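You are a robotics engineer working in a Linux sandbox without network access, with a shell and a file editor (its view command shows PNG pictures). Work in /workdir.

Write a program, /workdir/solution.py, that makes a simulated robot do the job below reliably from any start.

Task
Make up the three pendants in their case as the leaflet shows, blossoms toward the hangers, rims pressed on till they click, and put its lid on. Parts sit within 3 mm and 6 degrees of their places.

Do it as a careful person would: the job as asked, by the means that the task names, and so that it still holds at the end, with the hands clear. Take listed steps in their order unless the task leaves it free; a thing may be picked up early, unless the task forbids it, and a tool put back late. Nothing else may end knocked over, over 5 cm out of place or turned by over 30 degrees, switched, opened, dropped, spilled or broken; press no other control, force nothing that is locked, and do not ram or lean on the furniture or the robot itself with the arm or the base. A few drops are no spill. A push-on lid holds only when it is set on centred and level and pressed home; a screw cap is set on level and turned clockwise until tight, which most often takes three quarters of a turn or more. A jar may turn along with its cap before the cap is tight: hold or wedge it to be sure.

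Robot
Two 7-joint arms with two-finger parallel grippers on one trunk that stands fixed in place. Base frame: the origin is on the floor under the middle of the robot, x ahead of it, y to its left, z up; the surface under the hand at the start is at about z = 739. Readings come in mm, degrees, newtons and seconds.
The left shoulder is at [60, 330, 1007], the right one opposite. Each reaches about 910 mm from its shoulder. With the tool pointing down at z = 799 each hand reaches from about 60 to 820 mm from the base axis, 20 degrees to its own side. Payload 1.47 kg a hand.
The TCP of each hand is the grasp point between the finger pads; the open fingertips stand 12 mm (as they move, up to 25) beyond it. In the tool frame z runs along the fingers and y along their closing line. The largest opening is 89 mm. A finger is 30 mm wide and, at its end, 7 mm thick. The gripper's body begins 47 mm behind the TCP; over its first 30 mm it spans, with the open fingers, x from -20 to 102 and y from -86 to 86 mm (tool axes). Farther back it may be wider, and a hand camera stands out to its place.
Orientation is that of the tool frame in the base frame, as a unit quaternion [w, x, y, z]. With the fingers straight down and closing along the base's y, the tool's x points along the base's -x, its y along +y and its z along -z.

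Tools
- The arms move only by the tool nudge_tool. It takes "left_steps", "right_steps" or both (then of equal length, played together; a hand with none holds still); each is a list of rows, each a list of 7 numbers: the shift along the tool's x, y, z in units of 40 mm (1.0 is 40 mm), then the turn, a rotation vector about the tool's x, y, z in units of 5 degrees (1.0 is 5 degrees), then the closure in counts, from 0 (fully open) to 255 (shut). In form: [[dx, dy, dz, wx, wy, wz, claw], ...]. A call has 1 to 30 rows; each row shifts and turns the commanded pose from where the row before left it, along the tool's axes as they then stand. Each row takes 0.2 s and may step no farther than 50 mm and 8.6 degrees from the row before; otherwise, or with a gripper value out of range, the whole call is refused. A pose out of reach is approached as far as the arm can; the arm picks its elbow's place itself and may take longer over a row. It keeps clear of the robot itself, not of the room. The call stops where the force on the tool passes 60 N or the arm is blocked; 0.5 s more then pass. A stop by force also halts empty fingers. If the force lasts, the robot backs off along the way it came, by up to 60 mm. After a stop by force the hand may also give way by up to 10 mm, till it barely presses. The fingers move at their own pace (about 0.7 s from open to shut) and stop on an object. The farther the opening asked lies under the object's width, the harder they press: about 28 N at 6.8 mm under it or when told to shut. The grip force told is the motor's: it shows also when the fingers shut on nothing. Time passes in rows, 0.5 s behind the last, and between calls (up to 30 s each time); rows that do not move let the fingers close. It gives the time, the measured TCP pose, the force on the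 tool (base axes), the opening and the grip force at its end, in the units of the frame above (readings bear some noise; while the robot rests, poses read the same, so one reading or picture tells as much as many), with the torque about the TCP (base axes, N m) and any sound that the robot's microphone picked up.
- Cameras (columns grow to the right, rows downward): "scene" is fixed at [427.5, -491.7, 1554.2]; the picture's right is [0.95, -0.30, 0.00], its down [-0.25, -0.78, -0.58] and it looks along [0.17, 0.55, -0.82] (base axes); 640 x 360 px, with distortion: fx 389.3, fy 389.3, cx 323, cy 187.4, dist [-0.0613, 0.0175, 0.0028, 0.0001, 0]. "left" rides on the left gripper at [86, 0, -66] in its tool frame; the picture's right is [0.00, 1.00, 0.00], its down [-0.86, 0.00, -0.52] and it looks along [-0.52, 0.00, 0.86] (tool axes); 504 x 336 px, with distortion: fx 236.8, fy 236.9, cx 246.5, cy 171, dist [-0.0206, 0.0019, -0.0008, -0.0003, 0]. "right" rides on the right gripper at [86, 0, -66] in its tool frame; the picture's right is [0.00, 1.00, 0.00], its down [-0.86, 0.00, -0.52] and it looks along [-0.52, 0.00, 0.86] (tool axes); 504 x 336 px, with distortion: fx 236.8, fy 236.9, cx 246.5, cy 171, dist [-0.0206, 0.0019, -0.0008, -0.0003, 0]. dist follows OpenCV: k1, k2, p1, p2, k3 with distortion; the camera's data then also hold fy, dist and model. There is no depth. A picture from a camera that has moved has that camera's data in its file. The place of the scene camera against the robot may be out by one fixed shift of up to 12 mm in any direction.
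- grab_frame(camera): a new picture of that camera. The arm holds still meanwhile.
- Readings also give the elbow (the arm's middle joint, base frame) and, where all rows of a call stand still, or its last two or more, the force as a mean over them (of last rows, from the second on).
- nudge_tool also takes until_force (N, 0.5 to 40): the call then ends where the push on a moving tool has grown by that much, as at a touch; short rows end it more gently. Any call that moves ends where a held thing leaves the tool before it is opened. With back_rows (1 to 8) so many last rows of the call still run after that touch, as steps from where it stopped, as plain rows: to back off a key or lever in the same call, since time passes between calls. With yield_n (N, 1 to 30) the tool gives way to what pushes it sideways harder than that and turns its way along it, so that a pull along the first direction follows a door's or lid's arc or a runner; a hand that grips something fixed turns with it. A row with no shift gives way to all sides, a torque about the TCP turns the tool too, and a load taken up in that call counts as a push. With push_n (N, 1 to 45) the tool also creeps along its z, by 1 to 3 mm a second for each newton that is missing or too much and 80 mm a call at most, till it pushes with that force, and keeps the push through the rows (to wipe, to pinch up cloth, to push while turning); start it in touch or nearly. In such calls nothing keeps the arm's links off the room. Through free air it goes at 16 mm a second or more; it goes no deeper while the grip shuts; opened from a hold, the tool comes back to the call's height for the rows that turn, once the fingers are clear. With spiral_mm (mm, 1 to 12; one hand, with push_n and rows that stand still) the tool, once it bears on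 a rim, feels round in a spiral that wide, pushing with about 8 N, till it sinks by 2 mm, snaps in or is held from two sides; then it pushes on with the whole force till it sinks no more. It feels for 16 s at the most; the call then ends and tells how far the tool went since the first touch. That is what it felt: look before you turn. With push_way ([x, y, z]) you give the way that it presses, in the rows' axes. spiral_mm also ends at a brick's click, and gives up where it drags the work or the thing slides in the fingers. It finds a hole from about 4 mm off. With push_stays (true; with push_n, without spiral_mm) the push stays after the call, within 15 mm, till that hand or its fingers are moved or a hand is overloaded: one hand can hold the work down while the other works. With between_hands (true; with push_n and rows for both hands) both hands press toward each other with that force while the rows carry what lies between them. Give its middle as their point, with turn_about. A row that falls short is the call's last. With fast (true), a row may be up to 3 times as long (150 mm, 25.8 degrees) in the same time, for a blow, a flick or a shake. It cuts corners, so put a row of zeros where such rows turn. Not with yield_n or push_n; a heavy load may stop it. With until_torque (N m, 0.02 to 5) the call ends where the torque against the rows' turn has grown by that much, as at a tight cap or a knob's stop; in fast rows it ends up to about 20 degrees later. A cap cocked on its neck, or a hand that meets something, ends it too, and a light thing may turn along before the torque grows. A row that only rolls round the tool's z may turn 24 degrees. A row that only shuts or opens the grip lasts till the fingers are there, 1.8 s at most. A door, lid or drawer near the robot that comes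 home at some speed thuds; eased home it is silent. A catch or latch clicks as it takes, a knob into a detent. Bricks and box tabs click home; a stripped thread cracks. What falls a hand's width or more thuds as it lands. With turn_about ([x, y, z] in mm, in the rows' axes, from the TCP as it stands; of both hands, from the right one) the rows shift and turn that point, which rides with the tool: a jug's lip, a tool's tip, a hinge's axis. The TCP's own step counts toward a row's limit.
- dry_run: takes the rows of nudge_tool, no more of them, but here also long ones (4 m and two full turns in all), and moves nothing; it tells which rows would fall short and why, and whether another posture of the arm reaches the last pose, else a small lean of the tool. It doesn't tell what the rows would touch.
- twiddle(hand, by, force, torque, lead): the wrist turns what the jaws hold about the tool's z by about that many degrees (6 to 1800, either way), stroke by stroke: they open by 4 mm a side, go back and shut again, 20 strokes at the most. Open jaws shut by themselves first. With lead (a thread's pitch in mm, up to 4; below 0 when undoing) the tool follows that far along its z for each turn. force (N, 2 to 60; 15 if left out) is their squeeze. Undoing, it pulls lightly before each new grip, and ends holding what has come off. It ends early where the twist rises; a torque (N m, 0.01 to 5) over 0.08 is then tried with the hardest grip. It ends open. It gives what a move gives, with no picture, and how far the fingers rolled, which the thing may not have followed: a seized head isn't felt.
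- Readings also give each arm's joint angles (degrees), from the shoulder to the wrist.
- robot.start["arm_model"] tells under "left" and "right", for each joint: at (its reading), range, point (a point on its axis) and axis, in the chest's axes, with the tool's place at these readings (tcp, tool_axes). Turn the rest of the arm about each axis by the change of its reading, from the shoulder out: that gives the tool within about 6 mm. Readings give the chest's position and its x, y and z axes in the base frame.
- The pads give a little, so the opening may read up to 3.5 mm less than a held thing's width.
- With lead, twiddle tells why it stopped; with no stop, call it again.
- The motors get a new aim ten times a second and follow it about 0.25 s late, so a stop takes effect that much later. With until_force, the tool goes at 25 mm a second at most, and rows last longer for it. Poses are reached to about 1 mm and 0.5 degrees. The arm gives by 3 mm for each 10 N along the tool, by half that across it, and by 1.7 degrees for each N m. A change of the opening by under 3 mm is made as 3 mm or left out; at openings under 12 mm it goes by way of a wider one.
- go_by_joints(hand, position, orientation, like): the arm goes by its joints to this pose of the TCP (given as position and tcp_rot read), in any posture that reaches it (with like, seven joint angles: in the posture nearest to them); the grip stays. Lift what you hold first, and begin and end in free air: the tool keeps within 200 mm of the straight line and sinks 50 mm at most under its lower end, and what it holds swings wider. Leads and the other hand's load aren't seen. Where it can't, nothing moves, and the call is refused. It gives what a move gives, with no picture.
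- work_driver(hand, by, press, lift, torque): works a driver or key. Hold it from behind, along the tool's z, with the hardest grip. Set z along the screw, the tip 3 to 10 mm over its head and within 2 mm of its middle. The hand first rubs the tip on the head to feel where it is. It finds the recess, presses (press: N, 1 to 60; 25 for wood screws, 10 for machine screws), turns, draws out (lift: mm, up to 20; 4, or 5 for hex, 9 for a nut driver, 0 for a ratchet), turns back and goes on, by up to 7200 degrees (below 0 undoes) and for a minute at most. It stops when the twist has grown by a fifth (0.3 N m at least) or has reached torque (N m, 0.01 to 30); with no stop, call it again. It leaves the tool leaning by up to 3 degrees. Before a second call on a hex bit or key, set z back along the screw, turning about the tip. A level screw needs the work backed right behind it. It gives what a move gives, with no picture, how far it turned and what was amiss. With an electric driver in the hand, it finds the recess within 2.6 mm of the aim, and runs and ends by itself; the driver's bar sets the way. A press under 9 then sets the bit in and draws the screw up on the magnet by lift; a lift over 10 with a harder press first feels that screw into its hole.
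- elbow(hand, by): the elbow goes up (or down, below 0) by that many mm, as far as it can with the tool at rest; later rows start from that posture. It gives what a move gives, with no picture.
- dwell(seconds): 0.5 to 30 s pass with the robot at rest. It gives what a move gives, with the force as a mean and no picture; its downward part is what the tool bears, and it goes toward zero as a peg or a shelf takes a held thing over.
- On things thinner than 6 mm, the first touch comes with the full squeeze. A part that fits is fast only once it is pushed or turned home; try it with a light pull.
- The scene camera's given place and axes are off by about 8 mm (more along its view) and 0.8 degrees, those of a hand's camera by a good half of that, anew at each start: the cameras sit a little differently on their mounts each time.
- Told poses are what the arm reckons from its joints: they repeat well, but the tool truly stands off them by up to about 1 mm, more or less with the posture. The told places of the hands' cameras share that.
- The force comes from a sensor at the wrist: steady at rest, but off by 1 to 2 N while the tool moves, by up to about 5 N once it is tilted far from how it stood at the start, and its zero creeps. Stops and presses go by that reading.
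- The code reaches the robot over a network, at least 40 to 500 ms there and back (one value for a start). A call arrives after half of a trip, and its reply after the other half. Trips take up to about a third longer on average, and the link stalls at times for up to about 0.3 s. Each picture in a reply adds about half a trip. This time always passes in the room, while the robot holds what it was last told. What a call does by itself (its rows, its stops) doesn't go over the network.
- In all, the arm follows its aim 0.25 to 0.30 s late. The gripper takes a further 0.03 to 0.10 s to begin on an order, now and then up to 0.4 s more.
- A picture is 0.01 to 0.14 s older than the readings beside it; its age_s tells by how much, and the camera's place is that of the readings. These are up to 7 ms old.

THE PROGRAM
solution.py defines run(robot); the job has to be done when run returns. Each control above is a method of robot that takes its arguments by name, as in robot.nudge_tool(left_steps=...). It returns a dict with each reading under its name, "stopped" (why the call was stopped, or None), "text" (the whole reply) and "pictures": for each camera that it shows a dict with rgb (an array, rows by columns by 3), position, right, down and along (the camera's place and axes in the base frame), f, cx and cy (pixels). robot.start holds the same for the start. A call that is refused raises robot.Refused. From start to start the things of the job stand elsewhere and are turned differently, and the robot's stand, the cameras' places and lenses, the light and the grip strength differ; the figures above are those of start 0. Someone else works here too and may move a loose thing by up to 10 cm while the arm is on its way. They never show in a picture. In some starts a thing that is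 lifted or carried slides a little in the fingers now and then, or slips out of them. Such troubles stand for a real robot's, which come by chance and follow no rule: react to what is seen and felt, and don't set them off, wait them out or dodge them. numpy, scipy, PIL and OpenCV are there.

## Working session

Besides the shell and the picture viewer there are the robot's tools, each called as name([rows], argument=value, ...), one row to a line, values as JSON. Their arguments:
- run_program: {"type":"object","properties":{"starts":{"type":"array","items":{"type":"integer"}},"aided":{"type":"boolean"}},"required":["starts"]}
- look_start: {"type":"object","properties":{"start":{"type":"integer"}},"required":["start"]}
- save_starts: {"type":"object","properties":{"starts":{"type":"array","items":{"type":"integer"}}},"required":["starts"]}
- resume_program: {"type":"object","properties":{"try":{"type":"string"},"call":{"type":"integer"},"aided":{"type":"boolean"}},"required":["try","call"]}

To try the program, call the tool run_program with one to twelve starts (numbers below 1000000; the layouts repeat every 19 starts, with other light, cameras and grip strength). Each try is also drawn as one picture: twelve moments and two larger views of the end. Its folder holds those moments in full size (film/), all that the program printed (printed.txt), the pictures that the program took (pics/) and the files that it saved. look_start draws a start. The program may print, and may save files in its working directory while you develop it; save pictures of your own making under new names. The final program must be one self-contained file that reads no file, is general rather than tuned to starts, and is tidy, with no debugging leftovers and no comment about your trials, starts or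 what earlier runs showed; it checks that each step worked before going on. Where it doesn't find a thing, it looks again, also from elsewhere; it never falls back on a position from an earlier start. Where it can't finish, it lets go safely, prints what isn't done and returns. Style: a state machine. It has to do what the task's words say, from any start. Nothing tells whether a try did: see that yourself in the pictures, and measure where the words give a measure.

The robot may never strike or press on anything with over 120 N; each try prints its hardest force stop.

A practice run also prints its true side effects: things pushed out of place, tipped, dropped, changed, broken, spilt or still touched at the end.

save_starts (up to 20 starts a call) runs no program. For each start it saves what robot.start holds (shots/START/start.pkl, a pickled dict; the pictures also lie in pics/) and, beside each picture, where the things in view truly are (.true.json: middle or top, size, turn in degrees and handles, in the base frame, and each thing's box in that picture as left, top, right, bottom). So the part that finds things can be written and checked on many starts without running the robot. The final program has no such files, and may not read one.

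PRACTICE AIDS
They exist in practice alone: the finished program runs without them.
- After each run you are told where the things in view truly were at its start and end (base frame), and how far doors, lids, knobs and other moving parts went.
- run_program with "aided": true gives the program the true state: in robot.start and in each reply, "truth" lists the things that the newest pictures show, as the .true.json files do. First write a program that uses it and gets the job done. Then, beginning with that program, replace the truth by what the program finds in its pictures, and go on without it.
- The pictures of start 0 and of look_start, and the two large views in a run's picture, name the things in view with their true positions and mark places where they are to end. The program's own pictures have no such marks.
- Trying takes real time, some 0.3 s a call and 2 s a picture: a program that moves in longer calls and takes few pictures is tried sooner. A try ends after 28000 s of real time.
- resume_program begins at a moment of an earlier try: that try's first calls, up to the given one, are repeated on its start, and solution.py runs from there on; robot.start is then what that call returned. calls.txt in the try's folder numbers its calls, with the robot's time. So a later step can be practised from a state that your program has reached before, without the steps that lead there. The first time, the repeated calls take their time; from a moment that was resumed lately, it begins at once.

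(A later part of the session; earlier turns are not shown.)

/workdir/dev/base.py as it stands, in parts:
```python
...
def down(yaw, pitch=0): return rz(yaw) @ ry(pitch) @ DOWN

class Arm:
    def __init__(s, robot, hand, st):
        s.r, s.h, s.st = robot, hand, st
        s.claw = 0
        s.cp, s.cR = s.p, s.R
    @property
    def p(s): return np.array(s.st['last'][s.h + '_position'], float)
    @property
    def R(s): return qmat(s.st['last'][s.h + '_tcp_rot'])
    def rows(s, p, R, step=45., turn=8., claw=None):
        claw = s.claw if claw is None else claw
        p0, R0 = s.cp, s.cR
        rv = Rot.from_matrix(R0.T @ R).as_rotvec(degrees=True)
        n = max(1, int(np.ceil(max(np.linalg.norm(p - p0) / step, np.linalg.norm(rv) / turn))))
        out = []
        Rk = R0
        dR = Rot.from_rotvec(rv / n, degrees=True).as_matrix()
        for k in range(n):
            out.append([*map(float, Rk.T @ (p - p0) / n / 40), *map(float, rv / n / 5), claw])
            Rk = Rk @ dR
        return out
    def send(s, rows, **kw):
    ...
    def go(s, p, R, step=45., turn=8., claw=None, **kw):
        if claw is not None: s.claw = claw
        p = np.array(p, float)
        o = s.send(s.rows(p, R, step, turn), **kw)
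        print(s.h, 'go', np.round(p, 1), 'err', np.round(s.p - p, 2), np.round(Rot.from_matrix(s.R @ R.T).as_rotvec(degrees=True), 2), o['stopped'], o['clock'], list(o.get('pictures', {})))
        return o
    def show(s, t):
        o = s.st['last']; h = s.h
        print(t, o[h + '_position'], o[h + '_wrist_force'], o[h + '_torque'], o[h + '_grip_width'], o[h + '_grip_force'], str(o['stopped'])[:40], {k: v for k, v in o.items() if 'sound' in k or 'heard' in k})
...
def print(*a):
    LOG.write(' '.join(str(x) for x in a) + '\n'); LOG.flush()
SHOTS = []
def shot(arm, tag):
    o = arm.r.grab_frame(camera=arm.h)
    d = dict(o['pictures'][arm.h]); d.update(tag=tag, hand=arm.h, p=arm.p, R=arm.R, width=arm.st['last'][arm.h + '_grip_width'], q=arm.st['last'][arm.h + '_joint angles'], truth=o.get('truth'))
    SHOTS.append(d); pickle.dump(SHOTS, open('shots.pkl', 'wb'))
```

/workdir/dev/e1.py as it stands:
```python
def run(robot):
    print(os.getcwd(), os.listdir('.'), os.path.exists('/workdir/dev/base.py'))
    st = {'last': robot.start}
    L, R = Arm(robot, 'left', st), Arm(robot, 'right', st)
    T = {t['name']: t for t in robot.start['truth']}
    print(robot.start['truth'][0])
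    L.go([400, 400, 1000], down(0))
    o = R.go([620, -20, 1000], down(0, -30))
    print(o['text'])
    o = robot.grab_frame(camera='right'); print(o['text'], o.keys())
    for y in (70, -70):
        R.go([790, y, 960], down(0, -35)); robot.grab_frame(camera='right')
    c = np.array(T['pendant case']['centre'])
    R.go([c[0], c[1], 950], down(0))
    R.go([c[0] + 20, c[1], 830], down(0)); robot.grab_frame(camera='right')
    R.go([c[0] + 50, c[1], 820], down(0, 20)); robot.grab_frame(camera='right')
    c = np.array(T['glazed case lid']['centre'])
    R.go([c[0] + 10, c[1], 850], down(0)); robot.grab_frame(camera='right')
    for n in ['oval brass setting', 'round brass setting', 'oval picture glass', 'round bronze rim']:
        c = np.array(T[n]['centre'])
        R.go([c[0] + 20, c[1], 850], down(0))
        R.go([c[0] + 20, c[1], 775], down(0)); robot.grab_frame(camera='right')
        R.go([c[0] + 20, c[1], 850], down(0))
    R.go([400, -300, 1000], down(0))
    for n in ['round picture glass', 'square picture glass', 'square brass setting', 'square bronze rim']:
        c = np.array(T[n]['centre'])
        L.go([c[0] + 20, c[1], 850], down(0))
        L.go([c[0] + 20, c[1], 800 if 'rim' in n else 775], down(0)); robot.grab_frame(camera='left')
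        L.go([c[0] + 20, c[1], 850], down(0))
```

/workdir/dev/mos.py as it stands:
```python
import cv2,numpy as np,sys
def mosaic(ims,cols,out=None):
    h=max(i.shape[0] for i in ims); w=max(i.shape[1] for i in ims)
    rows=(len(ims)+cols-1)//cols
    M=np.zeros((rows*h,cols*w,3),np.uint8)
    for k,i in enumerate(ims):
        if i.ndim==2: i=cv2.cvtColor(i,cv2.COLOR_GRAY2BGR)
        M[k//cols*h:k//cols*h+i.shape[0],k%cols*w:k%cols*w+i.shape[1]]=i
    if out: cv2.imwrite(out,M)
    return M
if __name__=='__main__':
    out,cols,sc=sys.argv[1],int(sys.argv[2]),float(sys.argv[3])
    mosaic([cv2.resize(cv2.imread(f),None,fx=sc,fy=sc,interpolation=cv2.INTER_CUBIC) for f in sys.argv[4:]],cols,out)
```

View /workdir/view/a.png

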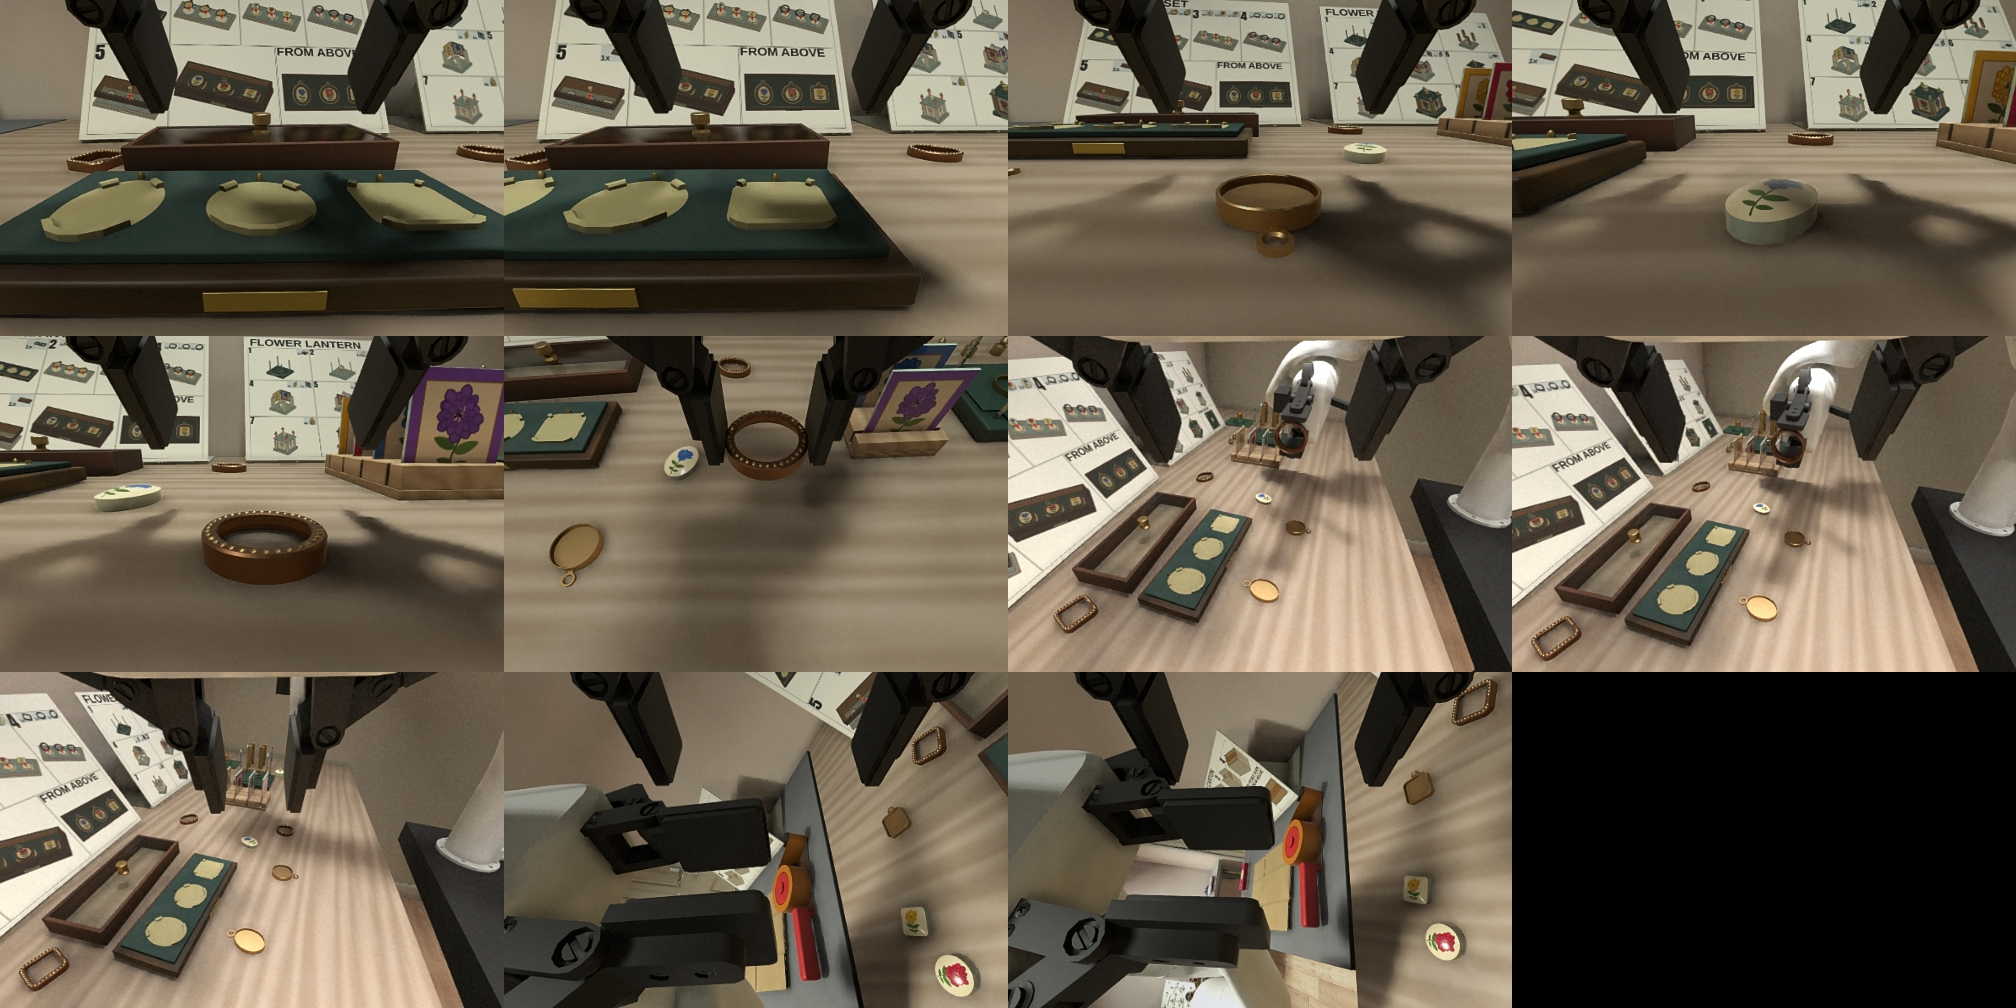

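```bash
cd /workdir; grep -e 'left go' runs/005*/log.txt | cut -c1-250; python3 -c "
import cv2,sys,pickle
sys.path.insert(0,'dev')
from mos import *
S=pickle.load(open('runs/005_start0/shots.pkl','rb'))
for s in S[7:]: print(s['tag'],s['hand'],s['q'])
f=lambda k,x,y,w=150,h=110:cv2.resize(S[k]['rgb'][::-1,::-1,::-1][y:y+h,x:x+w],None,fx=4,fy=4,interpolation=cv2.INTER_CUBIC)
mosaic([f(0,190,150),f(2,190,160),f(3,185,155),f(4,190,155),f(6,190,55),f(0,190,90)],3,'view/a.png')
"
```

```text
left go [ 400.  400. 1000.] err [-0.3 -0.1 -0.1] [-0.23 -0.34  0.  ] None 1.5 []
left go [ 480.  250. 1050.] err [-25.5  44.7 -14. ] [ 7.41  7.29 26.88] None 43.2 []
left go [480.3 -90.8 977.2] err [-17.74 239.43  37.85] [ 4.67  4.59 17.13] None 45.7 []
left go [480.3 -76.8 994. ] err [-19.14 206.44  20.37] [22.72  7.13 15.28] None 47.6 []
left go [ 480.  300. 1050.] err [ -18.3 -169.5  -34.8] [ 2.86  4.34 16.18] None 49.9 []
left go [699. 164. 860.] err [-236.5  -33.5  155.4] [-26.92   4.02  33.59] None 59.6 []
left go [699.  164.  765.8] err [-236.3  -33.4  248.2] [-26.62   4.4   33.76] None 62.4 []
left go [699. 164. 860.] err [-235.   -33.   152.9] [-26.3    4.77  33.84] None 65.5 []
left go [550. 100. 950.] err [-85.   30.9  61.1] [-26.09   0.66  17.07] None 67.2 []
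left go [550.  50. 950.] err [-84.4  79.8  61.1] [52.97 11.98 12.96] None 68.3 []
round bronze rim under left [143.0, -115.5, -37.3, 122.6, -84.1, 122.0, -175.3]
round bronze rim under left [143.9, -116.1, -38.4, 123.2, -85.1, 119.4, -175.2]
square bronze rim held0 left [143.8, -115.7, -38.6, 122.7, -84.7, 119.3, -175.3]
square bronze rim held left [143.8, -115.6, -38.8, 122.1, -84.5, 119.4, -175.4]
square bronze rim under right [31.3, 46.6, -16.4, 80.0, -86.5, -69.6, -30.5]
square bronze rim under right [26.8, 70.3, -15.8, 32.4, -94.1, -82.1, -9.2]
```

View /workdir/view/a.png

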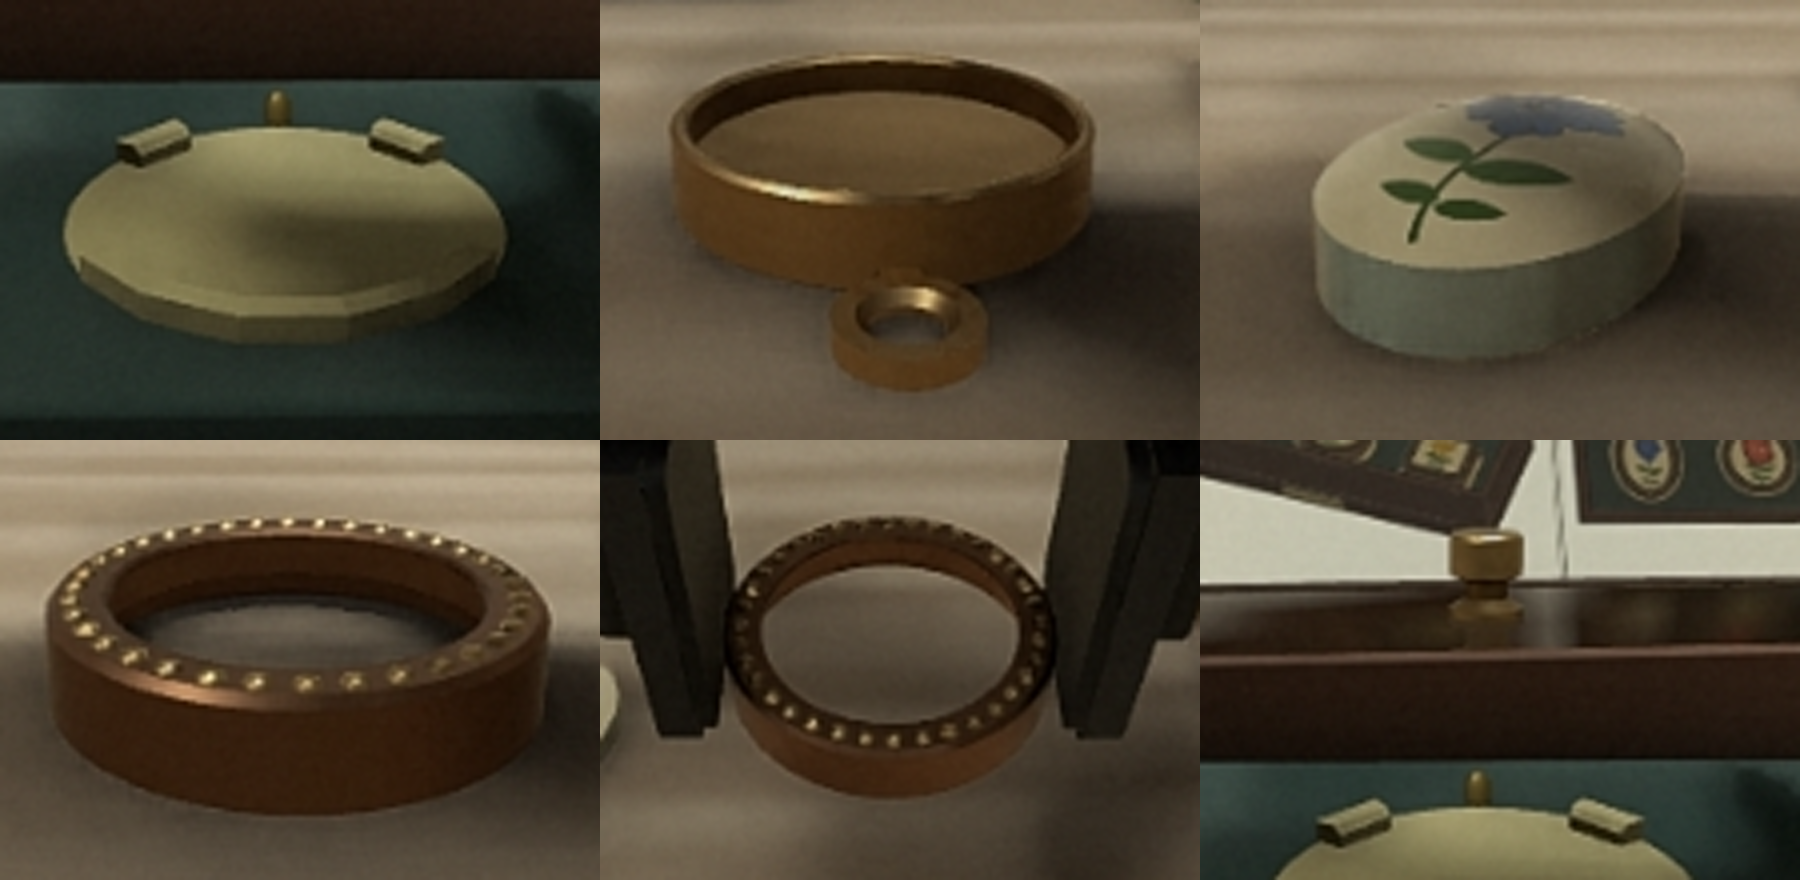

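```bash
cd /workdir; cat > dev/v0.py <<'E'
import numpy as np, cv2, pickle, sys
from scipy.spatial.transform import Rotation as Rot
from mos import mosaic
def rz(a):
    c,s=np.cos(np.radians(a)),np.sin(np.radians(a)); return np.array([[c,-s,0],[s,c,0],[0,0,1.]])
class View:
    def __init__(s,d,cal=None):
        s.d=d; s.rgb=d['rgb']
        A=np.array([d['right'],d['down'],d['along']],float).T
        U,_,V=np.linalg.svd(A); s.A0=U@V; s.c0=np.array(d['position'],float)
        s.cal=np.zeros(6) if cal is None else cal
        L=np.log(s.rgb.astype(np.float32)+12)
        L=cv2.GaussianBlur(L,(0,0),0.6)
        s.gx=cv2.Scharr(L,cv2.CV_32F,1,0)/32; s.gy=cv2.Scharr(L,cv2.CV_32F,0,1)/32
    def cam(s):
        return s.c0+s.A0@s.cal[:3], s.A0@Rot.from_rotvec(s.cal[3:],degrees=True).as_matrix()
    def project(s,P):
        c,A=s.cam(); d=s.d
        X=(P-c)@A; z=np.maximum(X[...,2],1e-3); x=X[...,0]/z; y=X[...,1]/z
        k1,k2,p1,p2,k3=d['dist']; r=np.minimum(x*x+y*y,4); k=1+r*(k1+r*(k2+r*k3))
        return np.stack([d['cx']+d['f']*(x*k+2*p1*x*y+p2*(r+2*x*x)), d['cy']+d['fy']*(y*k+p1*(r+2*y*y)+2*p2*x*y)],-1)
    def rect(s,c,yaw,w,h,res):
        X,Y=np.meshgrid(np.arange(-w,w,1/res),-np.arange(-h,h,1/res))
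        P=np.stack([X,Y,0*X],-1)@rz(yaw).T+c
        uv=s.project(P).astype(np.float32)
        return cv2.remap(s.rgb,uv[...,0],uv[...,1],cv2.INTER_CUBIC)
E
cd dev; python3 -c "
from v0 import *
S=pickle.load(open('../runs/004_start0/shots.pkl','rb'))
for s in S[8:]:
    v=View(s); print(np.round(s['R'].T@(v.c0-s['p']),2), np.round(Rot.from_matrix(s['R'].T@v.A0).as_rotvec(degrees=True),2), s['age_s'])
ims=[View(S[k]).rect(np.array([591,15,758.]),-89,120,55,4)[...,::-1].copy() for k in (8,14,11,17)]
for i in ims:
    for x in range(0,960,40): i[::4,x]=(0,0,255)
    for y in range(20,440,40): i[y,::4]=(0,0,255)
mosaic(ims,2,'../view/a.png')
"
```

```text
[ 86.93   0.73 -65.92] [-24.63 -24.46  87.54] 0.033
[ 86.46   0.74 -65.97] [-24.43 -24.36  87.53] 0.04
[ 86.68   0.28 -65.99] [-24.36 -24.41  87.41] 0.02
[ 86.99   0.71 -66.68] [-24.43 -24.5   87.36] 0.023
[ 86.51   0.21 -66.31] [-24.39 -24.34  87.48] 0.027
[ 86.24   0.47 -66.41] [-24.33 -24.41  87.54] 0.033
[ 85.96   0.81 -66.16] [-24.57 -24.43  87.48] 0.044
[ 86.29   0.43 -66.09] [-24.52 -24.47  87.35] 0.034
[ 86.72   1.35 -65.34] [-24.35 -24.36  87.61] 0.02
[ 85.52   0.22 -66.34] [-24.51 -24.27  87.4 ] 0.034
```

View /workdir/view/a.png

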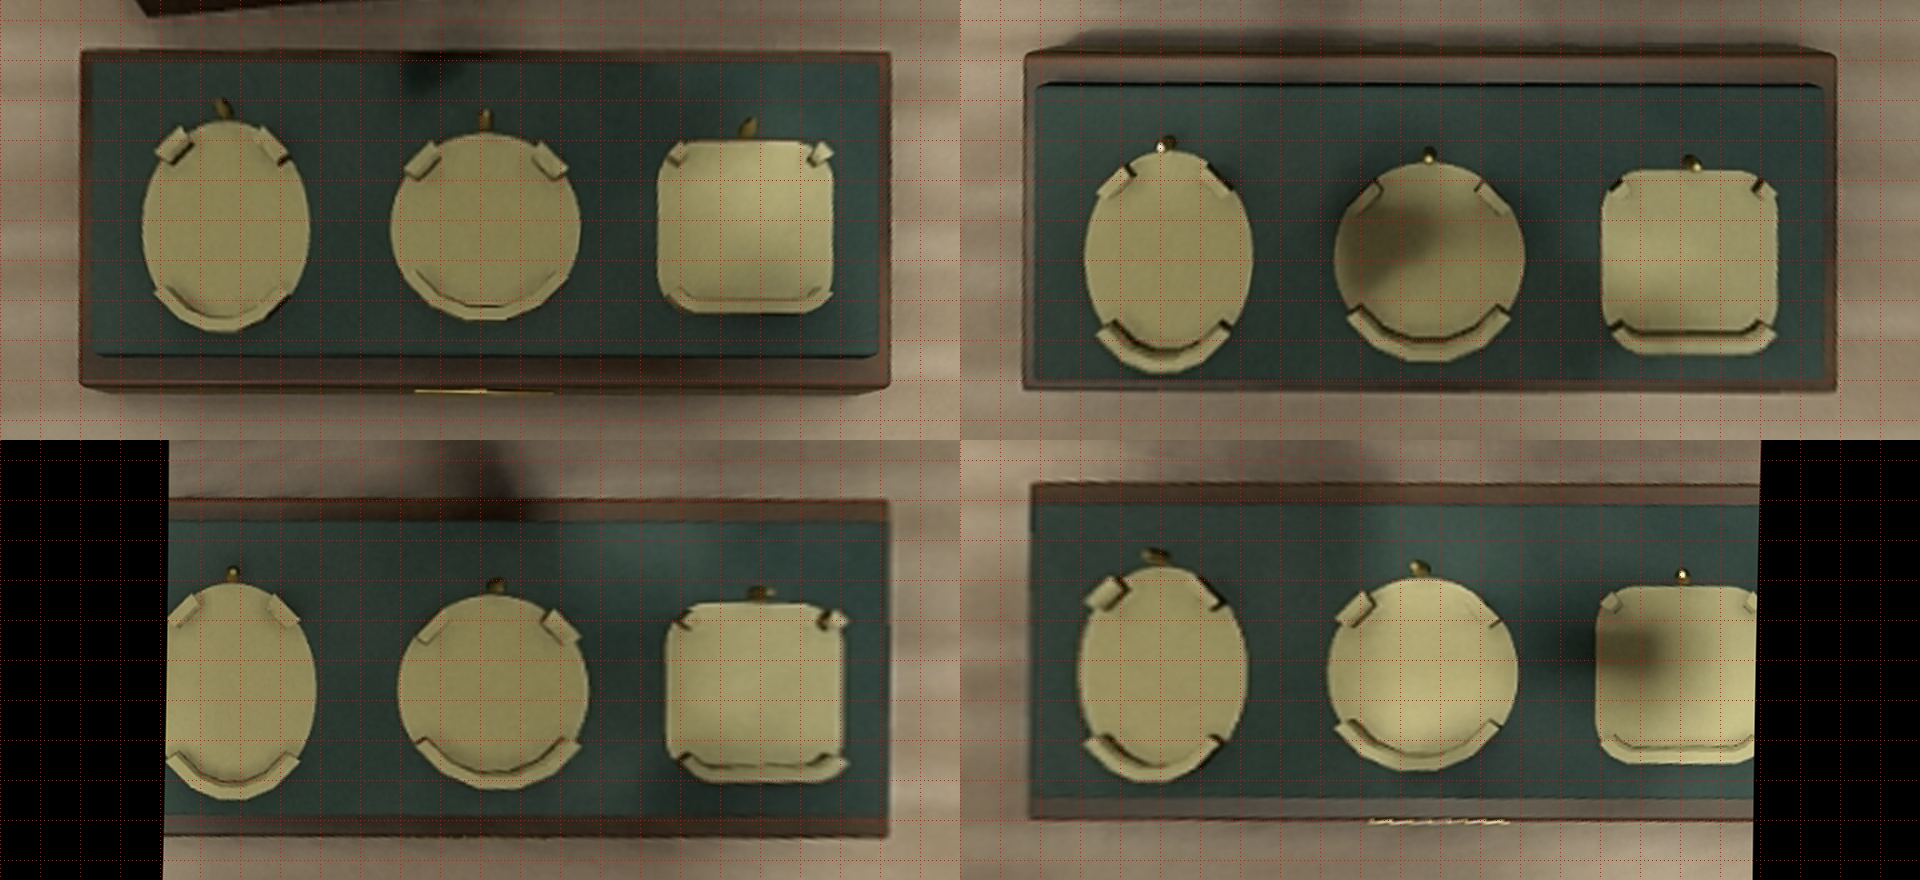

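```bash
cd /workdir/dev; cat > v1.py <<'E'
from v0 import *
from scipy.optimize import least_squares
def prep(v):
    I=cv2.GaussianBlur(v.rgb.astype(np.float32),(0,0),0.5)
    m=cv2.GaussianBlur(I.mean(2),(0,0),2.5)[...,None]+15
    v.gx=cv2.Scharr(I,cv2.CV_32F,1,0)/32; v.gy=cv2.Scharr(I,cv2.CV_32F,0,1)/32; v.m=m[...,0]
    return v
def outline(a,b,r,n):
    """r None: ellipse"""
    if r is None:
        t=(np.arange(n)+.5)*2*np.pi/n
        p=np.c_[a*np.cos(t),b*np.sin(t)]; N=np.c_[b*np.cos(t),a*np.sin(t)]
        return p,N/np.linalg.norm(N,axis=1)[:,None]
    q=n//4; k=max(1,q//5); m=(q-k)//2; 
    u=(np.arange(m)+.5)/m; t=(np.arange(k)+.5)/k*np.pi/2
    p=np.r_[np.c_[a+0*u,u*(b-r)],np.c_[a-r+r*np.cos(t),b-r+r*np.sin(t)],np.c_[(a-r)*u[::-1],b+0*u]]
    N=np.r_[np.c_[1+0*u,0*u],np.c_[np.cos(t),np.sin(t)],np.c_[0*u,1+0*u]]
    S=[(1,1),(-1,1),(-1,-1),(1,-1)]
    return np.vstack([p*s for s in S]),np.vstack([N*s for s in S])
def edge(o,z,side=0,at=(0,0),keep=None,pol=0):
    p,N=o
    if keep is not None: p,N=p[keep],N[keep]
    return np.c_[p+at,z+0*p[:,0],N,0*p[:,0],side+0*p[:,0],pol+0*p[:,0]]
def samp(img,uv):
    return cv2.remap(img,uv[...,0].astype(np.float32),uv[...,1].astype(np.float32),cv2.INTER_CUBIC)
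def finger_mask(v):
    d=v.d; w=d['width']/2; t=np.interp(2*w,[0,19,33,40,47,54,68,88.8],[24.6,25,24.3,23.8,23.1,21.9,18.8,11.8])
    M=np.zeros(v.rgb.shape[:2],np.uint8)
    for s in (1,-1):
        for (x,y0,y1,z0,z1) in [(17,w-1,w+8,t-45,t+2),(17,w-1,w+15,t-50,t-16),(15,w-1,w+40,t-60,t-42)]:
            B=np.array([[a,s*b,c] for a in (-x,x) for b in (y0,y1) for c in (z0,z1)])
            cv2.fillConvexPoly(M,cv2.convexHull(v.project(B@d['R'].T+d['p']).astype(np.int32)),1)
    return cv2.dilate(M,np.ones((7,7),np.uint8))>0
def match(v,E,p,R,reach):
    P=E[:,:3]@R.T+p; N=E[:,3:6]@R.T; c,A=v.cam()
    d=c-P; f=(d*N).sum(1)/np.linalg.norm(d,axis=1)
    uv=v.project(P); T=np.cross(R[:,2],N); t=v.project(P+.2*T)-uv; t/=np.linalg.norm(t,axis=1)[:,None]+1e-9
    n=np.c_[-t[:,1],t[:,0]]; n*=np.sign(((v.project(P+.2*N)-uv)*n).sum(1))[:,None]
    H,W=v.rgb.shape[:2]
    ok=(uv[:,0]>4)&(uv[:,0]<W-5)&(uv[:,1]>4)&(uv[:,1]<H-5)&((E[:,6]==0)|(E[:,6]*f>0.03))
    if not hasattr(v,'fm'): v.fm=finger_mask(v)
    ok[ok]=~v.fm[uv[ok,1].astype(int),uv[ok,0].astype(int)]
    idx=np.flatnonzero(ok)
    if len(idx)==0: return idx,np.zeros((0,2)),np.zeros((0,2)),np.zeros(0)
    uv,n=uv[idx],n[idx]
    o=np.arange(-2*reach-1,2*reach+1.01,.5)
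    Q=uv[:,None]+o[None,:,None]*n[:,None]
    g=samp(v.gx,Q)*n[:,None,0,None]+samp(v.gy,Q)*n[:,None,1,None]
    r=np.sqrt((g*g).mean(2)); r*=(E[idx,7,None]*g.sum(2)>=0)
    s=r/samp(v.m,uv[:,None])
    pk=np.zeros_like(r,bool); pk[:,1:-1]=(r[:,1:-1]>r[:,:-2])&(r[:,1:-1]>=r[:,2:])
    sc=pk*s/(s+.08)*np.exp(-.5*(o/reach)**2)
    k=np.clip(sc.argmax(1),1,len(o)-2); i=np.arange(len(k))
    a,b,c=r[i,k-1],r[i,k],r[i,k+1]
    off=o[k]+.5*np.clip(.5*(a-c)/np.minimum(a-2*b+c,-1e-6),-.5,.5)
    return idx,uv+off[:,None]*n,n,(s[i,k]/(s[i,k]+.08))*pk[i,k]
def solve(par,free,build,views,reaches,verbose=True):
    """build(par,v)->list of (E,p,R); sets v.cal"""
    x=np.array([par[k] for k in free],float)
    for reach in reaches:
        M=[[match(v,E,p,R,reach) for E,p,R in build(par,v)] for v in views]
        def res(x,per=False):
            par.update(zip(free,x)); out=[]
            for v,m in zip(views,M):
                o=[]
                for (E,p,R),(idx,t,n,w) in zip(build(par,v),m):
                    o.append(((v.project(E[idx,:3]@R.T+p)-t)*n).sum(1)*w)
                out.append(np.concatenate(o))
            return out if per else np.concatenate(out+[(x-x0)*1e-2])
        x0=x.copy()
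        x=least_squares(res,x,loss='cauchy',f_scale=max(.15,reach*.2),max_nfev=8).x
        r=res(x,True)
    if verbose: print('med res',np.round([np.median(abs(a)) if len(a) else 0 for a in r],2))
    return par
def draw(v,items,box=None,sc=4):
    ms=[(E,p,R,match(v,E,p,R,1)) for E,p,R in items]
    U=[v.project(E[m[0],:3]@R.T+p) for E,p,R,m in ms]; U=np.vstack(U)
    if box is None: c=(U.min(0)+U.max(0))/2; box=(int(c[0]-60),int(c[1]-60),120,120)
    x,y,w,h=box
    im=cv2.warpAffine(v.rgb[...,::-1],np.array([[sc,0,-x*sc],[0,sc,-y*sc]],float),(w*sc,h*sc),flags=cv2.INTER_CUBIC)
    im=np.clip(im*(200/np.percentile(im,98)),0,255).astype(np.uint8)
    for u in U: cv2.circle(im,tuple(np.round((u-(x,y))*sc*16).astype(int)),16,(255,255,0),-1,cv2.LINE_AA,4)
    return im
def case_model(q):
    s=q.get('s',1); E=[]
    for k,(a,b,r) in enumerate([(q['oa'],q['ob'],None),(q['ra'],q['ra'],None),(q['sa'],q['sa'],q['sr'])]):
        o=outline(a,b,r,72); o0=outline(20,20,None if r is None else 7,72)[0]; t=np.degrees(np.arctan2(o0[:,1],abs(o0[:,0])))
        E.append(edge(o,q['zf'],0,((k-1)*q['pitch'],q['py']),((t>-28)&(t<26))|((t>70)&(t<80)),-1))
    k=outline(1,1,.1,160)[1]; k=abs(k).max(1)>.999
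    E.append(edge(outline(q['fa'],q['fb'],3,160),q['zf']-q['fe'],-1,keep=k))
    E.append(edge(outline(q['pa'],q['pb'],3,160),q['zp'],-1,keep=k,pol=1))
    E.append(edge(outline(q['pa']+q['pe'],q['pb']+q['pe'],3,160),0.3,1,keep=k,pol=1))
    E=np.vstack(E); E[:,:3]*=s
    return E
E
cat > f1.py <<'E'
from v1 import *
S=pickle.load(open('../runs/004_start0/shots.pkl','rb'))
V=[prep(View(s)) for s in S[8:]]
S2=pickle.load(open('../runs/005_start0/shots.pkl','rb'))
V2=[prep(View(s)) for s in S2[:2]]
q=dict(oa=21.5,ob=27,ra=24,sa=22.5,sr=9,zf=19,pitch=66.5,py=-4,fa=101,fb=38,fe=0.,pa=108.7,pb=45,zp=13,pe=0,x=591,y=15,z=739,yaw=-89,c0=0,c1=0,c2=0,c3=0,c4=0,c5=0)
def build(q,v):
    v.cal=np.array([q['c%d'%i] for i in range(6)])
    return [(case_model(q),np.array([q['x'],q['y'],q['z']]),rz(q['yaw']))]
cal=['c%d'%i for i in range(6)]
solve(q,cal[:3]+['x','y','yaw'],build,V,[8,6,4])
dims=['oa','ob','ra','sa','zf','pitch','py','fa','fb','pa','pb','zp']
solve(q,cal+['x','y','yaw']+dims,build,V,[4,3,2,1.5,1])
print({k:round(float(x),2) for k,x in q.items()})
V+=V2
solve(q,cal+['x','y','yaw','z','pe','fe']+dims,build,V,[3,2,1.5,1,1])
print({k:round(float(x),2) for k,x in q.items()})
pickle.dump(q,open('q_case0.pkl','wb'))
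for v in V:
    q2=dict(q); solve(q2,['x','y','z','yaw'],build,[v],[1,1],False); print(np.round([q2[k]-q[k] for k in ['x','y','z','yaw']],2))
mosaic([draw(v,build(q,v),(40,40,440,220),2) for v in (V[0],V[4],V[10])]+[draw(V[11],build(q,V[11]),(40,10,440,220),2)],2,'../view/a.png')
E
time python3 f1.py
```

```text
med res [0.6  0.33 0.26 0.27 0.3  0.32 0.23 0.27 0.27 0.29]
med res [0.23 0.08 0.09 0.14 0.08 0.1  0.1  0.2  0.06 0.16]
{'oa': 21.72, 'ob': 27.52, 'ra': 24.6, 'sa': 22.73, 'sr': 9.0, 'zf': 18.09, 'pitch': 67.32, 'py': -5.7, 'fa': 102.42, 'fb': 37.77, 'fe': 0.0, 'pa': 110.5, 'pb': 46.04, 'zp': 11.15, 'pe': 0.0, 'x': 590.96, 'y': 15.7, 'z': 739.0, 'yaw': -85.07, 'c0': -3.11, 'c1': -2.95, 'c2': -6.53, 'c3': 0.1, 'c4': 2.13, 'c5': -3.46}
med res [0.22 0.1  0.1  0.14 0.09 0.1  0.1  0.15 0.07 0.14 0.22 0.29]
{'oa': 22.72, 'ob': 28.78, 'ra': 25.73, 'sa': 23.78, 'sr': 9.0, 'zf': 20.65, 'pitch': 70.4, 'py': -5.97, 'fa': 107.4, 'fb': 39.7, 'fe': 0.47, 'pa': 115.71, 'pb': 48.22, 'zp': 13.22, 'pe': -0.31, 'x': 590.98, 'y': 15.72, 'z': 735.35, 'yaw': -86.47, 'c0': -1.43, 'c1': -2.82, 'c2': -12.96, 'c3': 0.16, 'c4': 1.42, 'c5': -2.26}
[-0.02  0.06 -0.4  -0.02]
[ 0.05  0.01 -0.13 -0.03]
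[ 0.03 -0.02 -0.19 -0.05]
[ 0.12  0.04  0.26 -0.02]
[ 0.05 -0.08 -0.01  0.07]
[-0.14  0.11 -0.11 -0.01]
[-0.03  0.01  0.11 -0.01]
[0.15 0.09 0.38 0.02]
[ 0.13 -0.03  0.07 -0.02]
[ 0.17  0.1  -0.07  0.05]
[ 0.07 -0.76  0.03 -0.02]
[ 0.02  0.08  0.11 -0.08]
real	0m20.905s
user	0m27.627s
sys	0m0.223s
```

View /workdir/view/a.png

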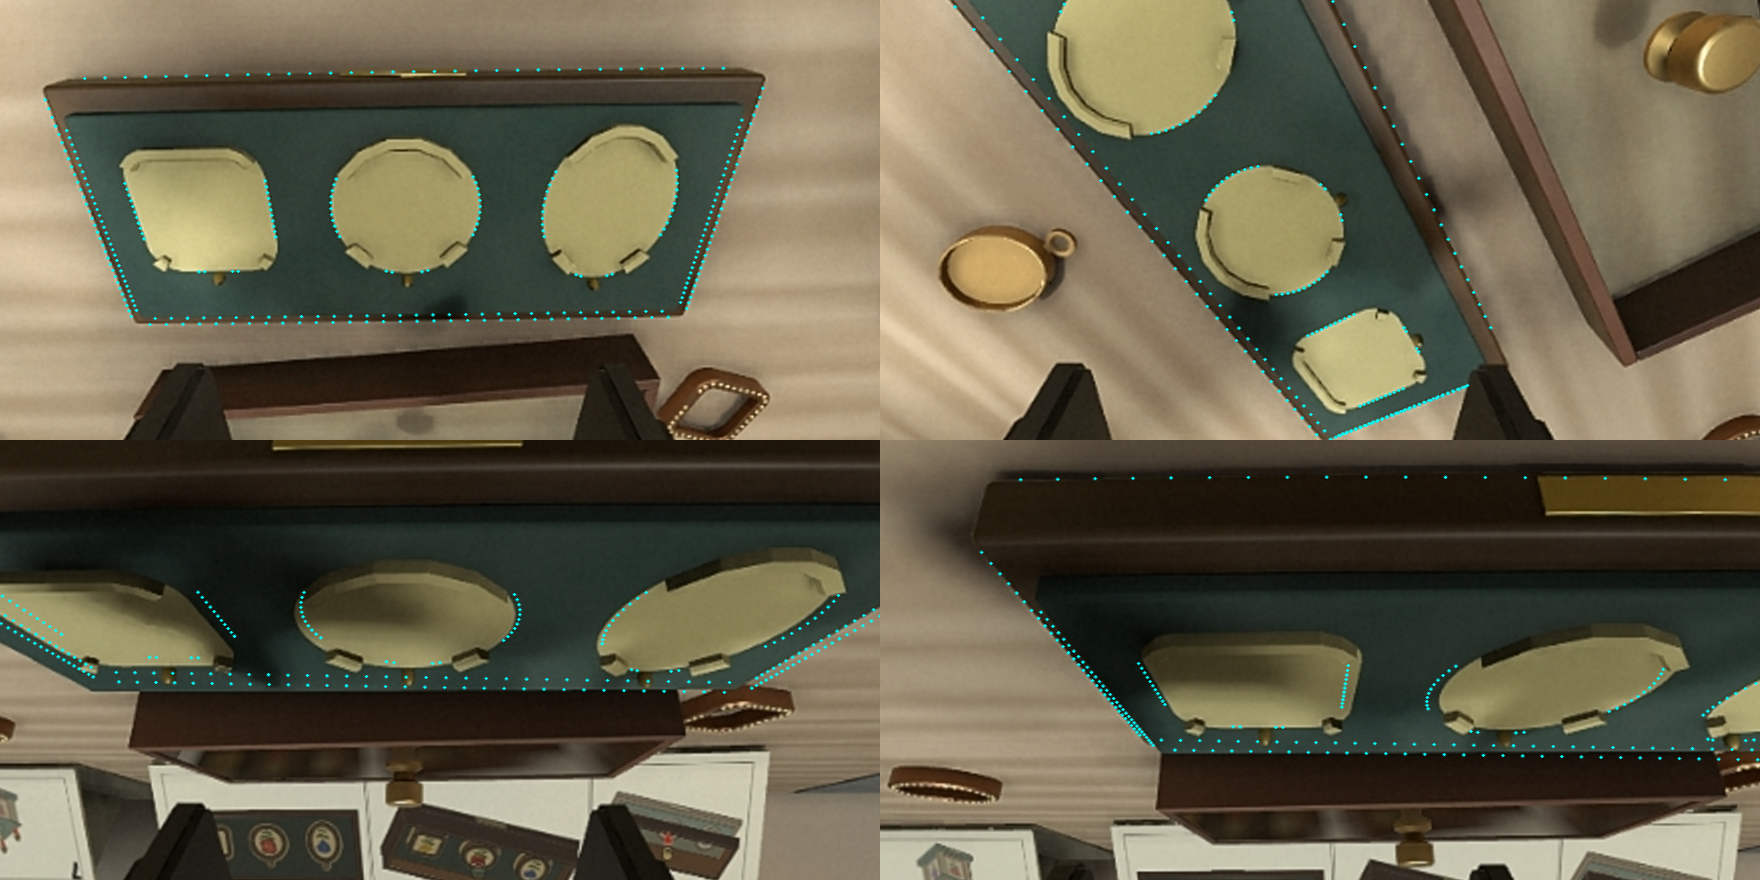

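```bash
cd /workdir; python3 - <<'E'
s=open('dev/base.py').read()
s=s.replace("""        o = s.send(s.rows(p, R, step, turn), **kw)""","""        o = s.send(s.rows(p, R, step, turn) + [[0, 0, 0, 0, 0, 0, s.claw]] * 2, **kw)""")
s=s.replace("""    def show(s, t):""","""    @property
    def sg(s): return 1 if s.h == 'left' else -1
    def az(s, p): return np.degrees(np.arctan2(p[1] - 330 * s.sg, p[0] - 60))
    def clip(s, p, r=685):
        p = np.array(p, float); d = p[:2] - [60, 330 * s.sg]; n = np.linalg.norm(d)
        if n > r: p[:2] -= d * (1 - r / n)
        return p
    def show(s, t):""")
s=s.replace("SHOTS.append(d); pickle.dump(SHOTS, open('shots.pkl', 'wb'))","SHOTS.append(d)")
open('dev/base.py','w').write(s)
E
cat > dev/e4.py <<'E'
def run(robot):
    st = {'last': robot.start}
    L, R = Arm(robot, 'left', st), Arm(robot, 'right', st)
    T = {t['name']: t for t in robot.start['truth']}
    def park(A): A.go([330, 400 * A.sg, 980], down(35 * A.sg), claw=255)
    def see():
        for t in SHOTS[-1]['truth']: T[t['name']] = t
    park(L); park(R)
    for A in (L, R):
        for x, y in ((345, 300), (505, 300), (665, 300), (665, 100), (505, 100), (345, 100)):
            A.go([x, y * A.sg, 910], down((15 if y > 200 else 0) * A.sg)); shot(A, 'survey'); see()
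        park(A)
    Z = T['pendant case']['foot_top_z'][0]
    C = np.array(T['pendant case']['centre'])
    for A in (L, R):
        az = A.az(C)
        for u, dx, dy, h, pitch in ((25, -30, 0, 150, 0), (25, -40, 50, 90, 0), (25, -40, -50, 90, 0), (25, 10, 0, 85, -25), (25, 40, 0, 100, 0), (70, 20, 0, 90, 0), (115, 20, 0, 90, 0), (160, 20, 0, 90, 0), (160, 30, 0, 90, -20), (100, 30, 0, 130, 20)):
            yaw = az + A.sg * u
            A.go(A.clip(np.r_[C[:2], Z + h] + rz(yaw) @ [dx, dy, 0], 670), down(yaw, pitch)); shot(A, 'cal'); print(st['last'][A.h + '_joint angles'])
        for n, t in T.items():
            if not any(k in n for k in ('setting', 'glass', 'rim', 'lid')): continue
            c = np.array(t['centre'])
            if (c[1] > 0) != (A.sg > 0) and 'lid' not in n: continue
            az = A.az(c); h = 95 if 'lid' in n else 65
            A.go(np.r_[A.p[:2], Z + 125], A.cR)
            for k, u in enumerate((25, 110) if c[0] < 720 and c[1] > -330 else (20, 50)):
                yaw = az + A.sg * u
                p = A.clip(np.r_[c[:2], Z + h] + rz(yaw) @ [15, 0, 0], 690)
                if k == 0: A.go(np.r_[p[:2], Z + 125], down(yaw), claw=100)
                if c[1] < -330: p[2] = Z + 90
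                elif np.hypot(*(p[:2] - T['glazed case lid']['centre'][:2])) < 50: p[2] = Z + 95
                A.go(p, down(yaw)); shot(A, n); print(st['last'][A.h + '_joint angles'])
        A.go(np.r_[A.p[:2], Z + 150], A.cR)
        park(A)
    pickle.dump(SHOTS, open('shots.pkl', 'wb'))
E
cat dev/base.py dev/e4.py > solution.py
```

```text
(no output)
```

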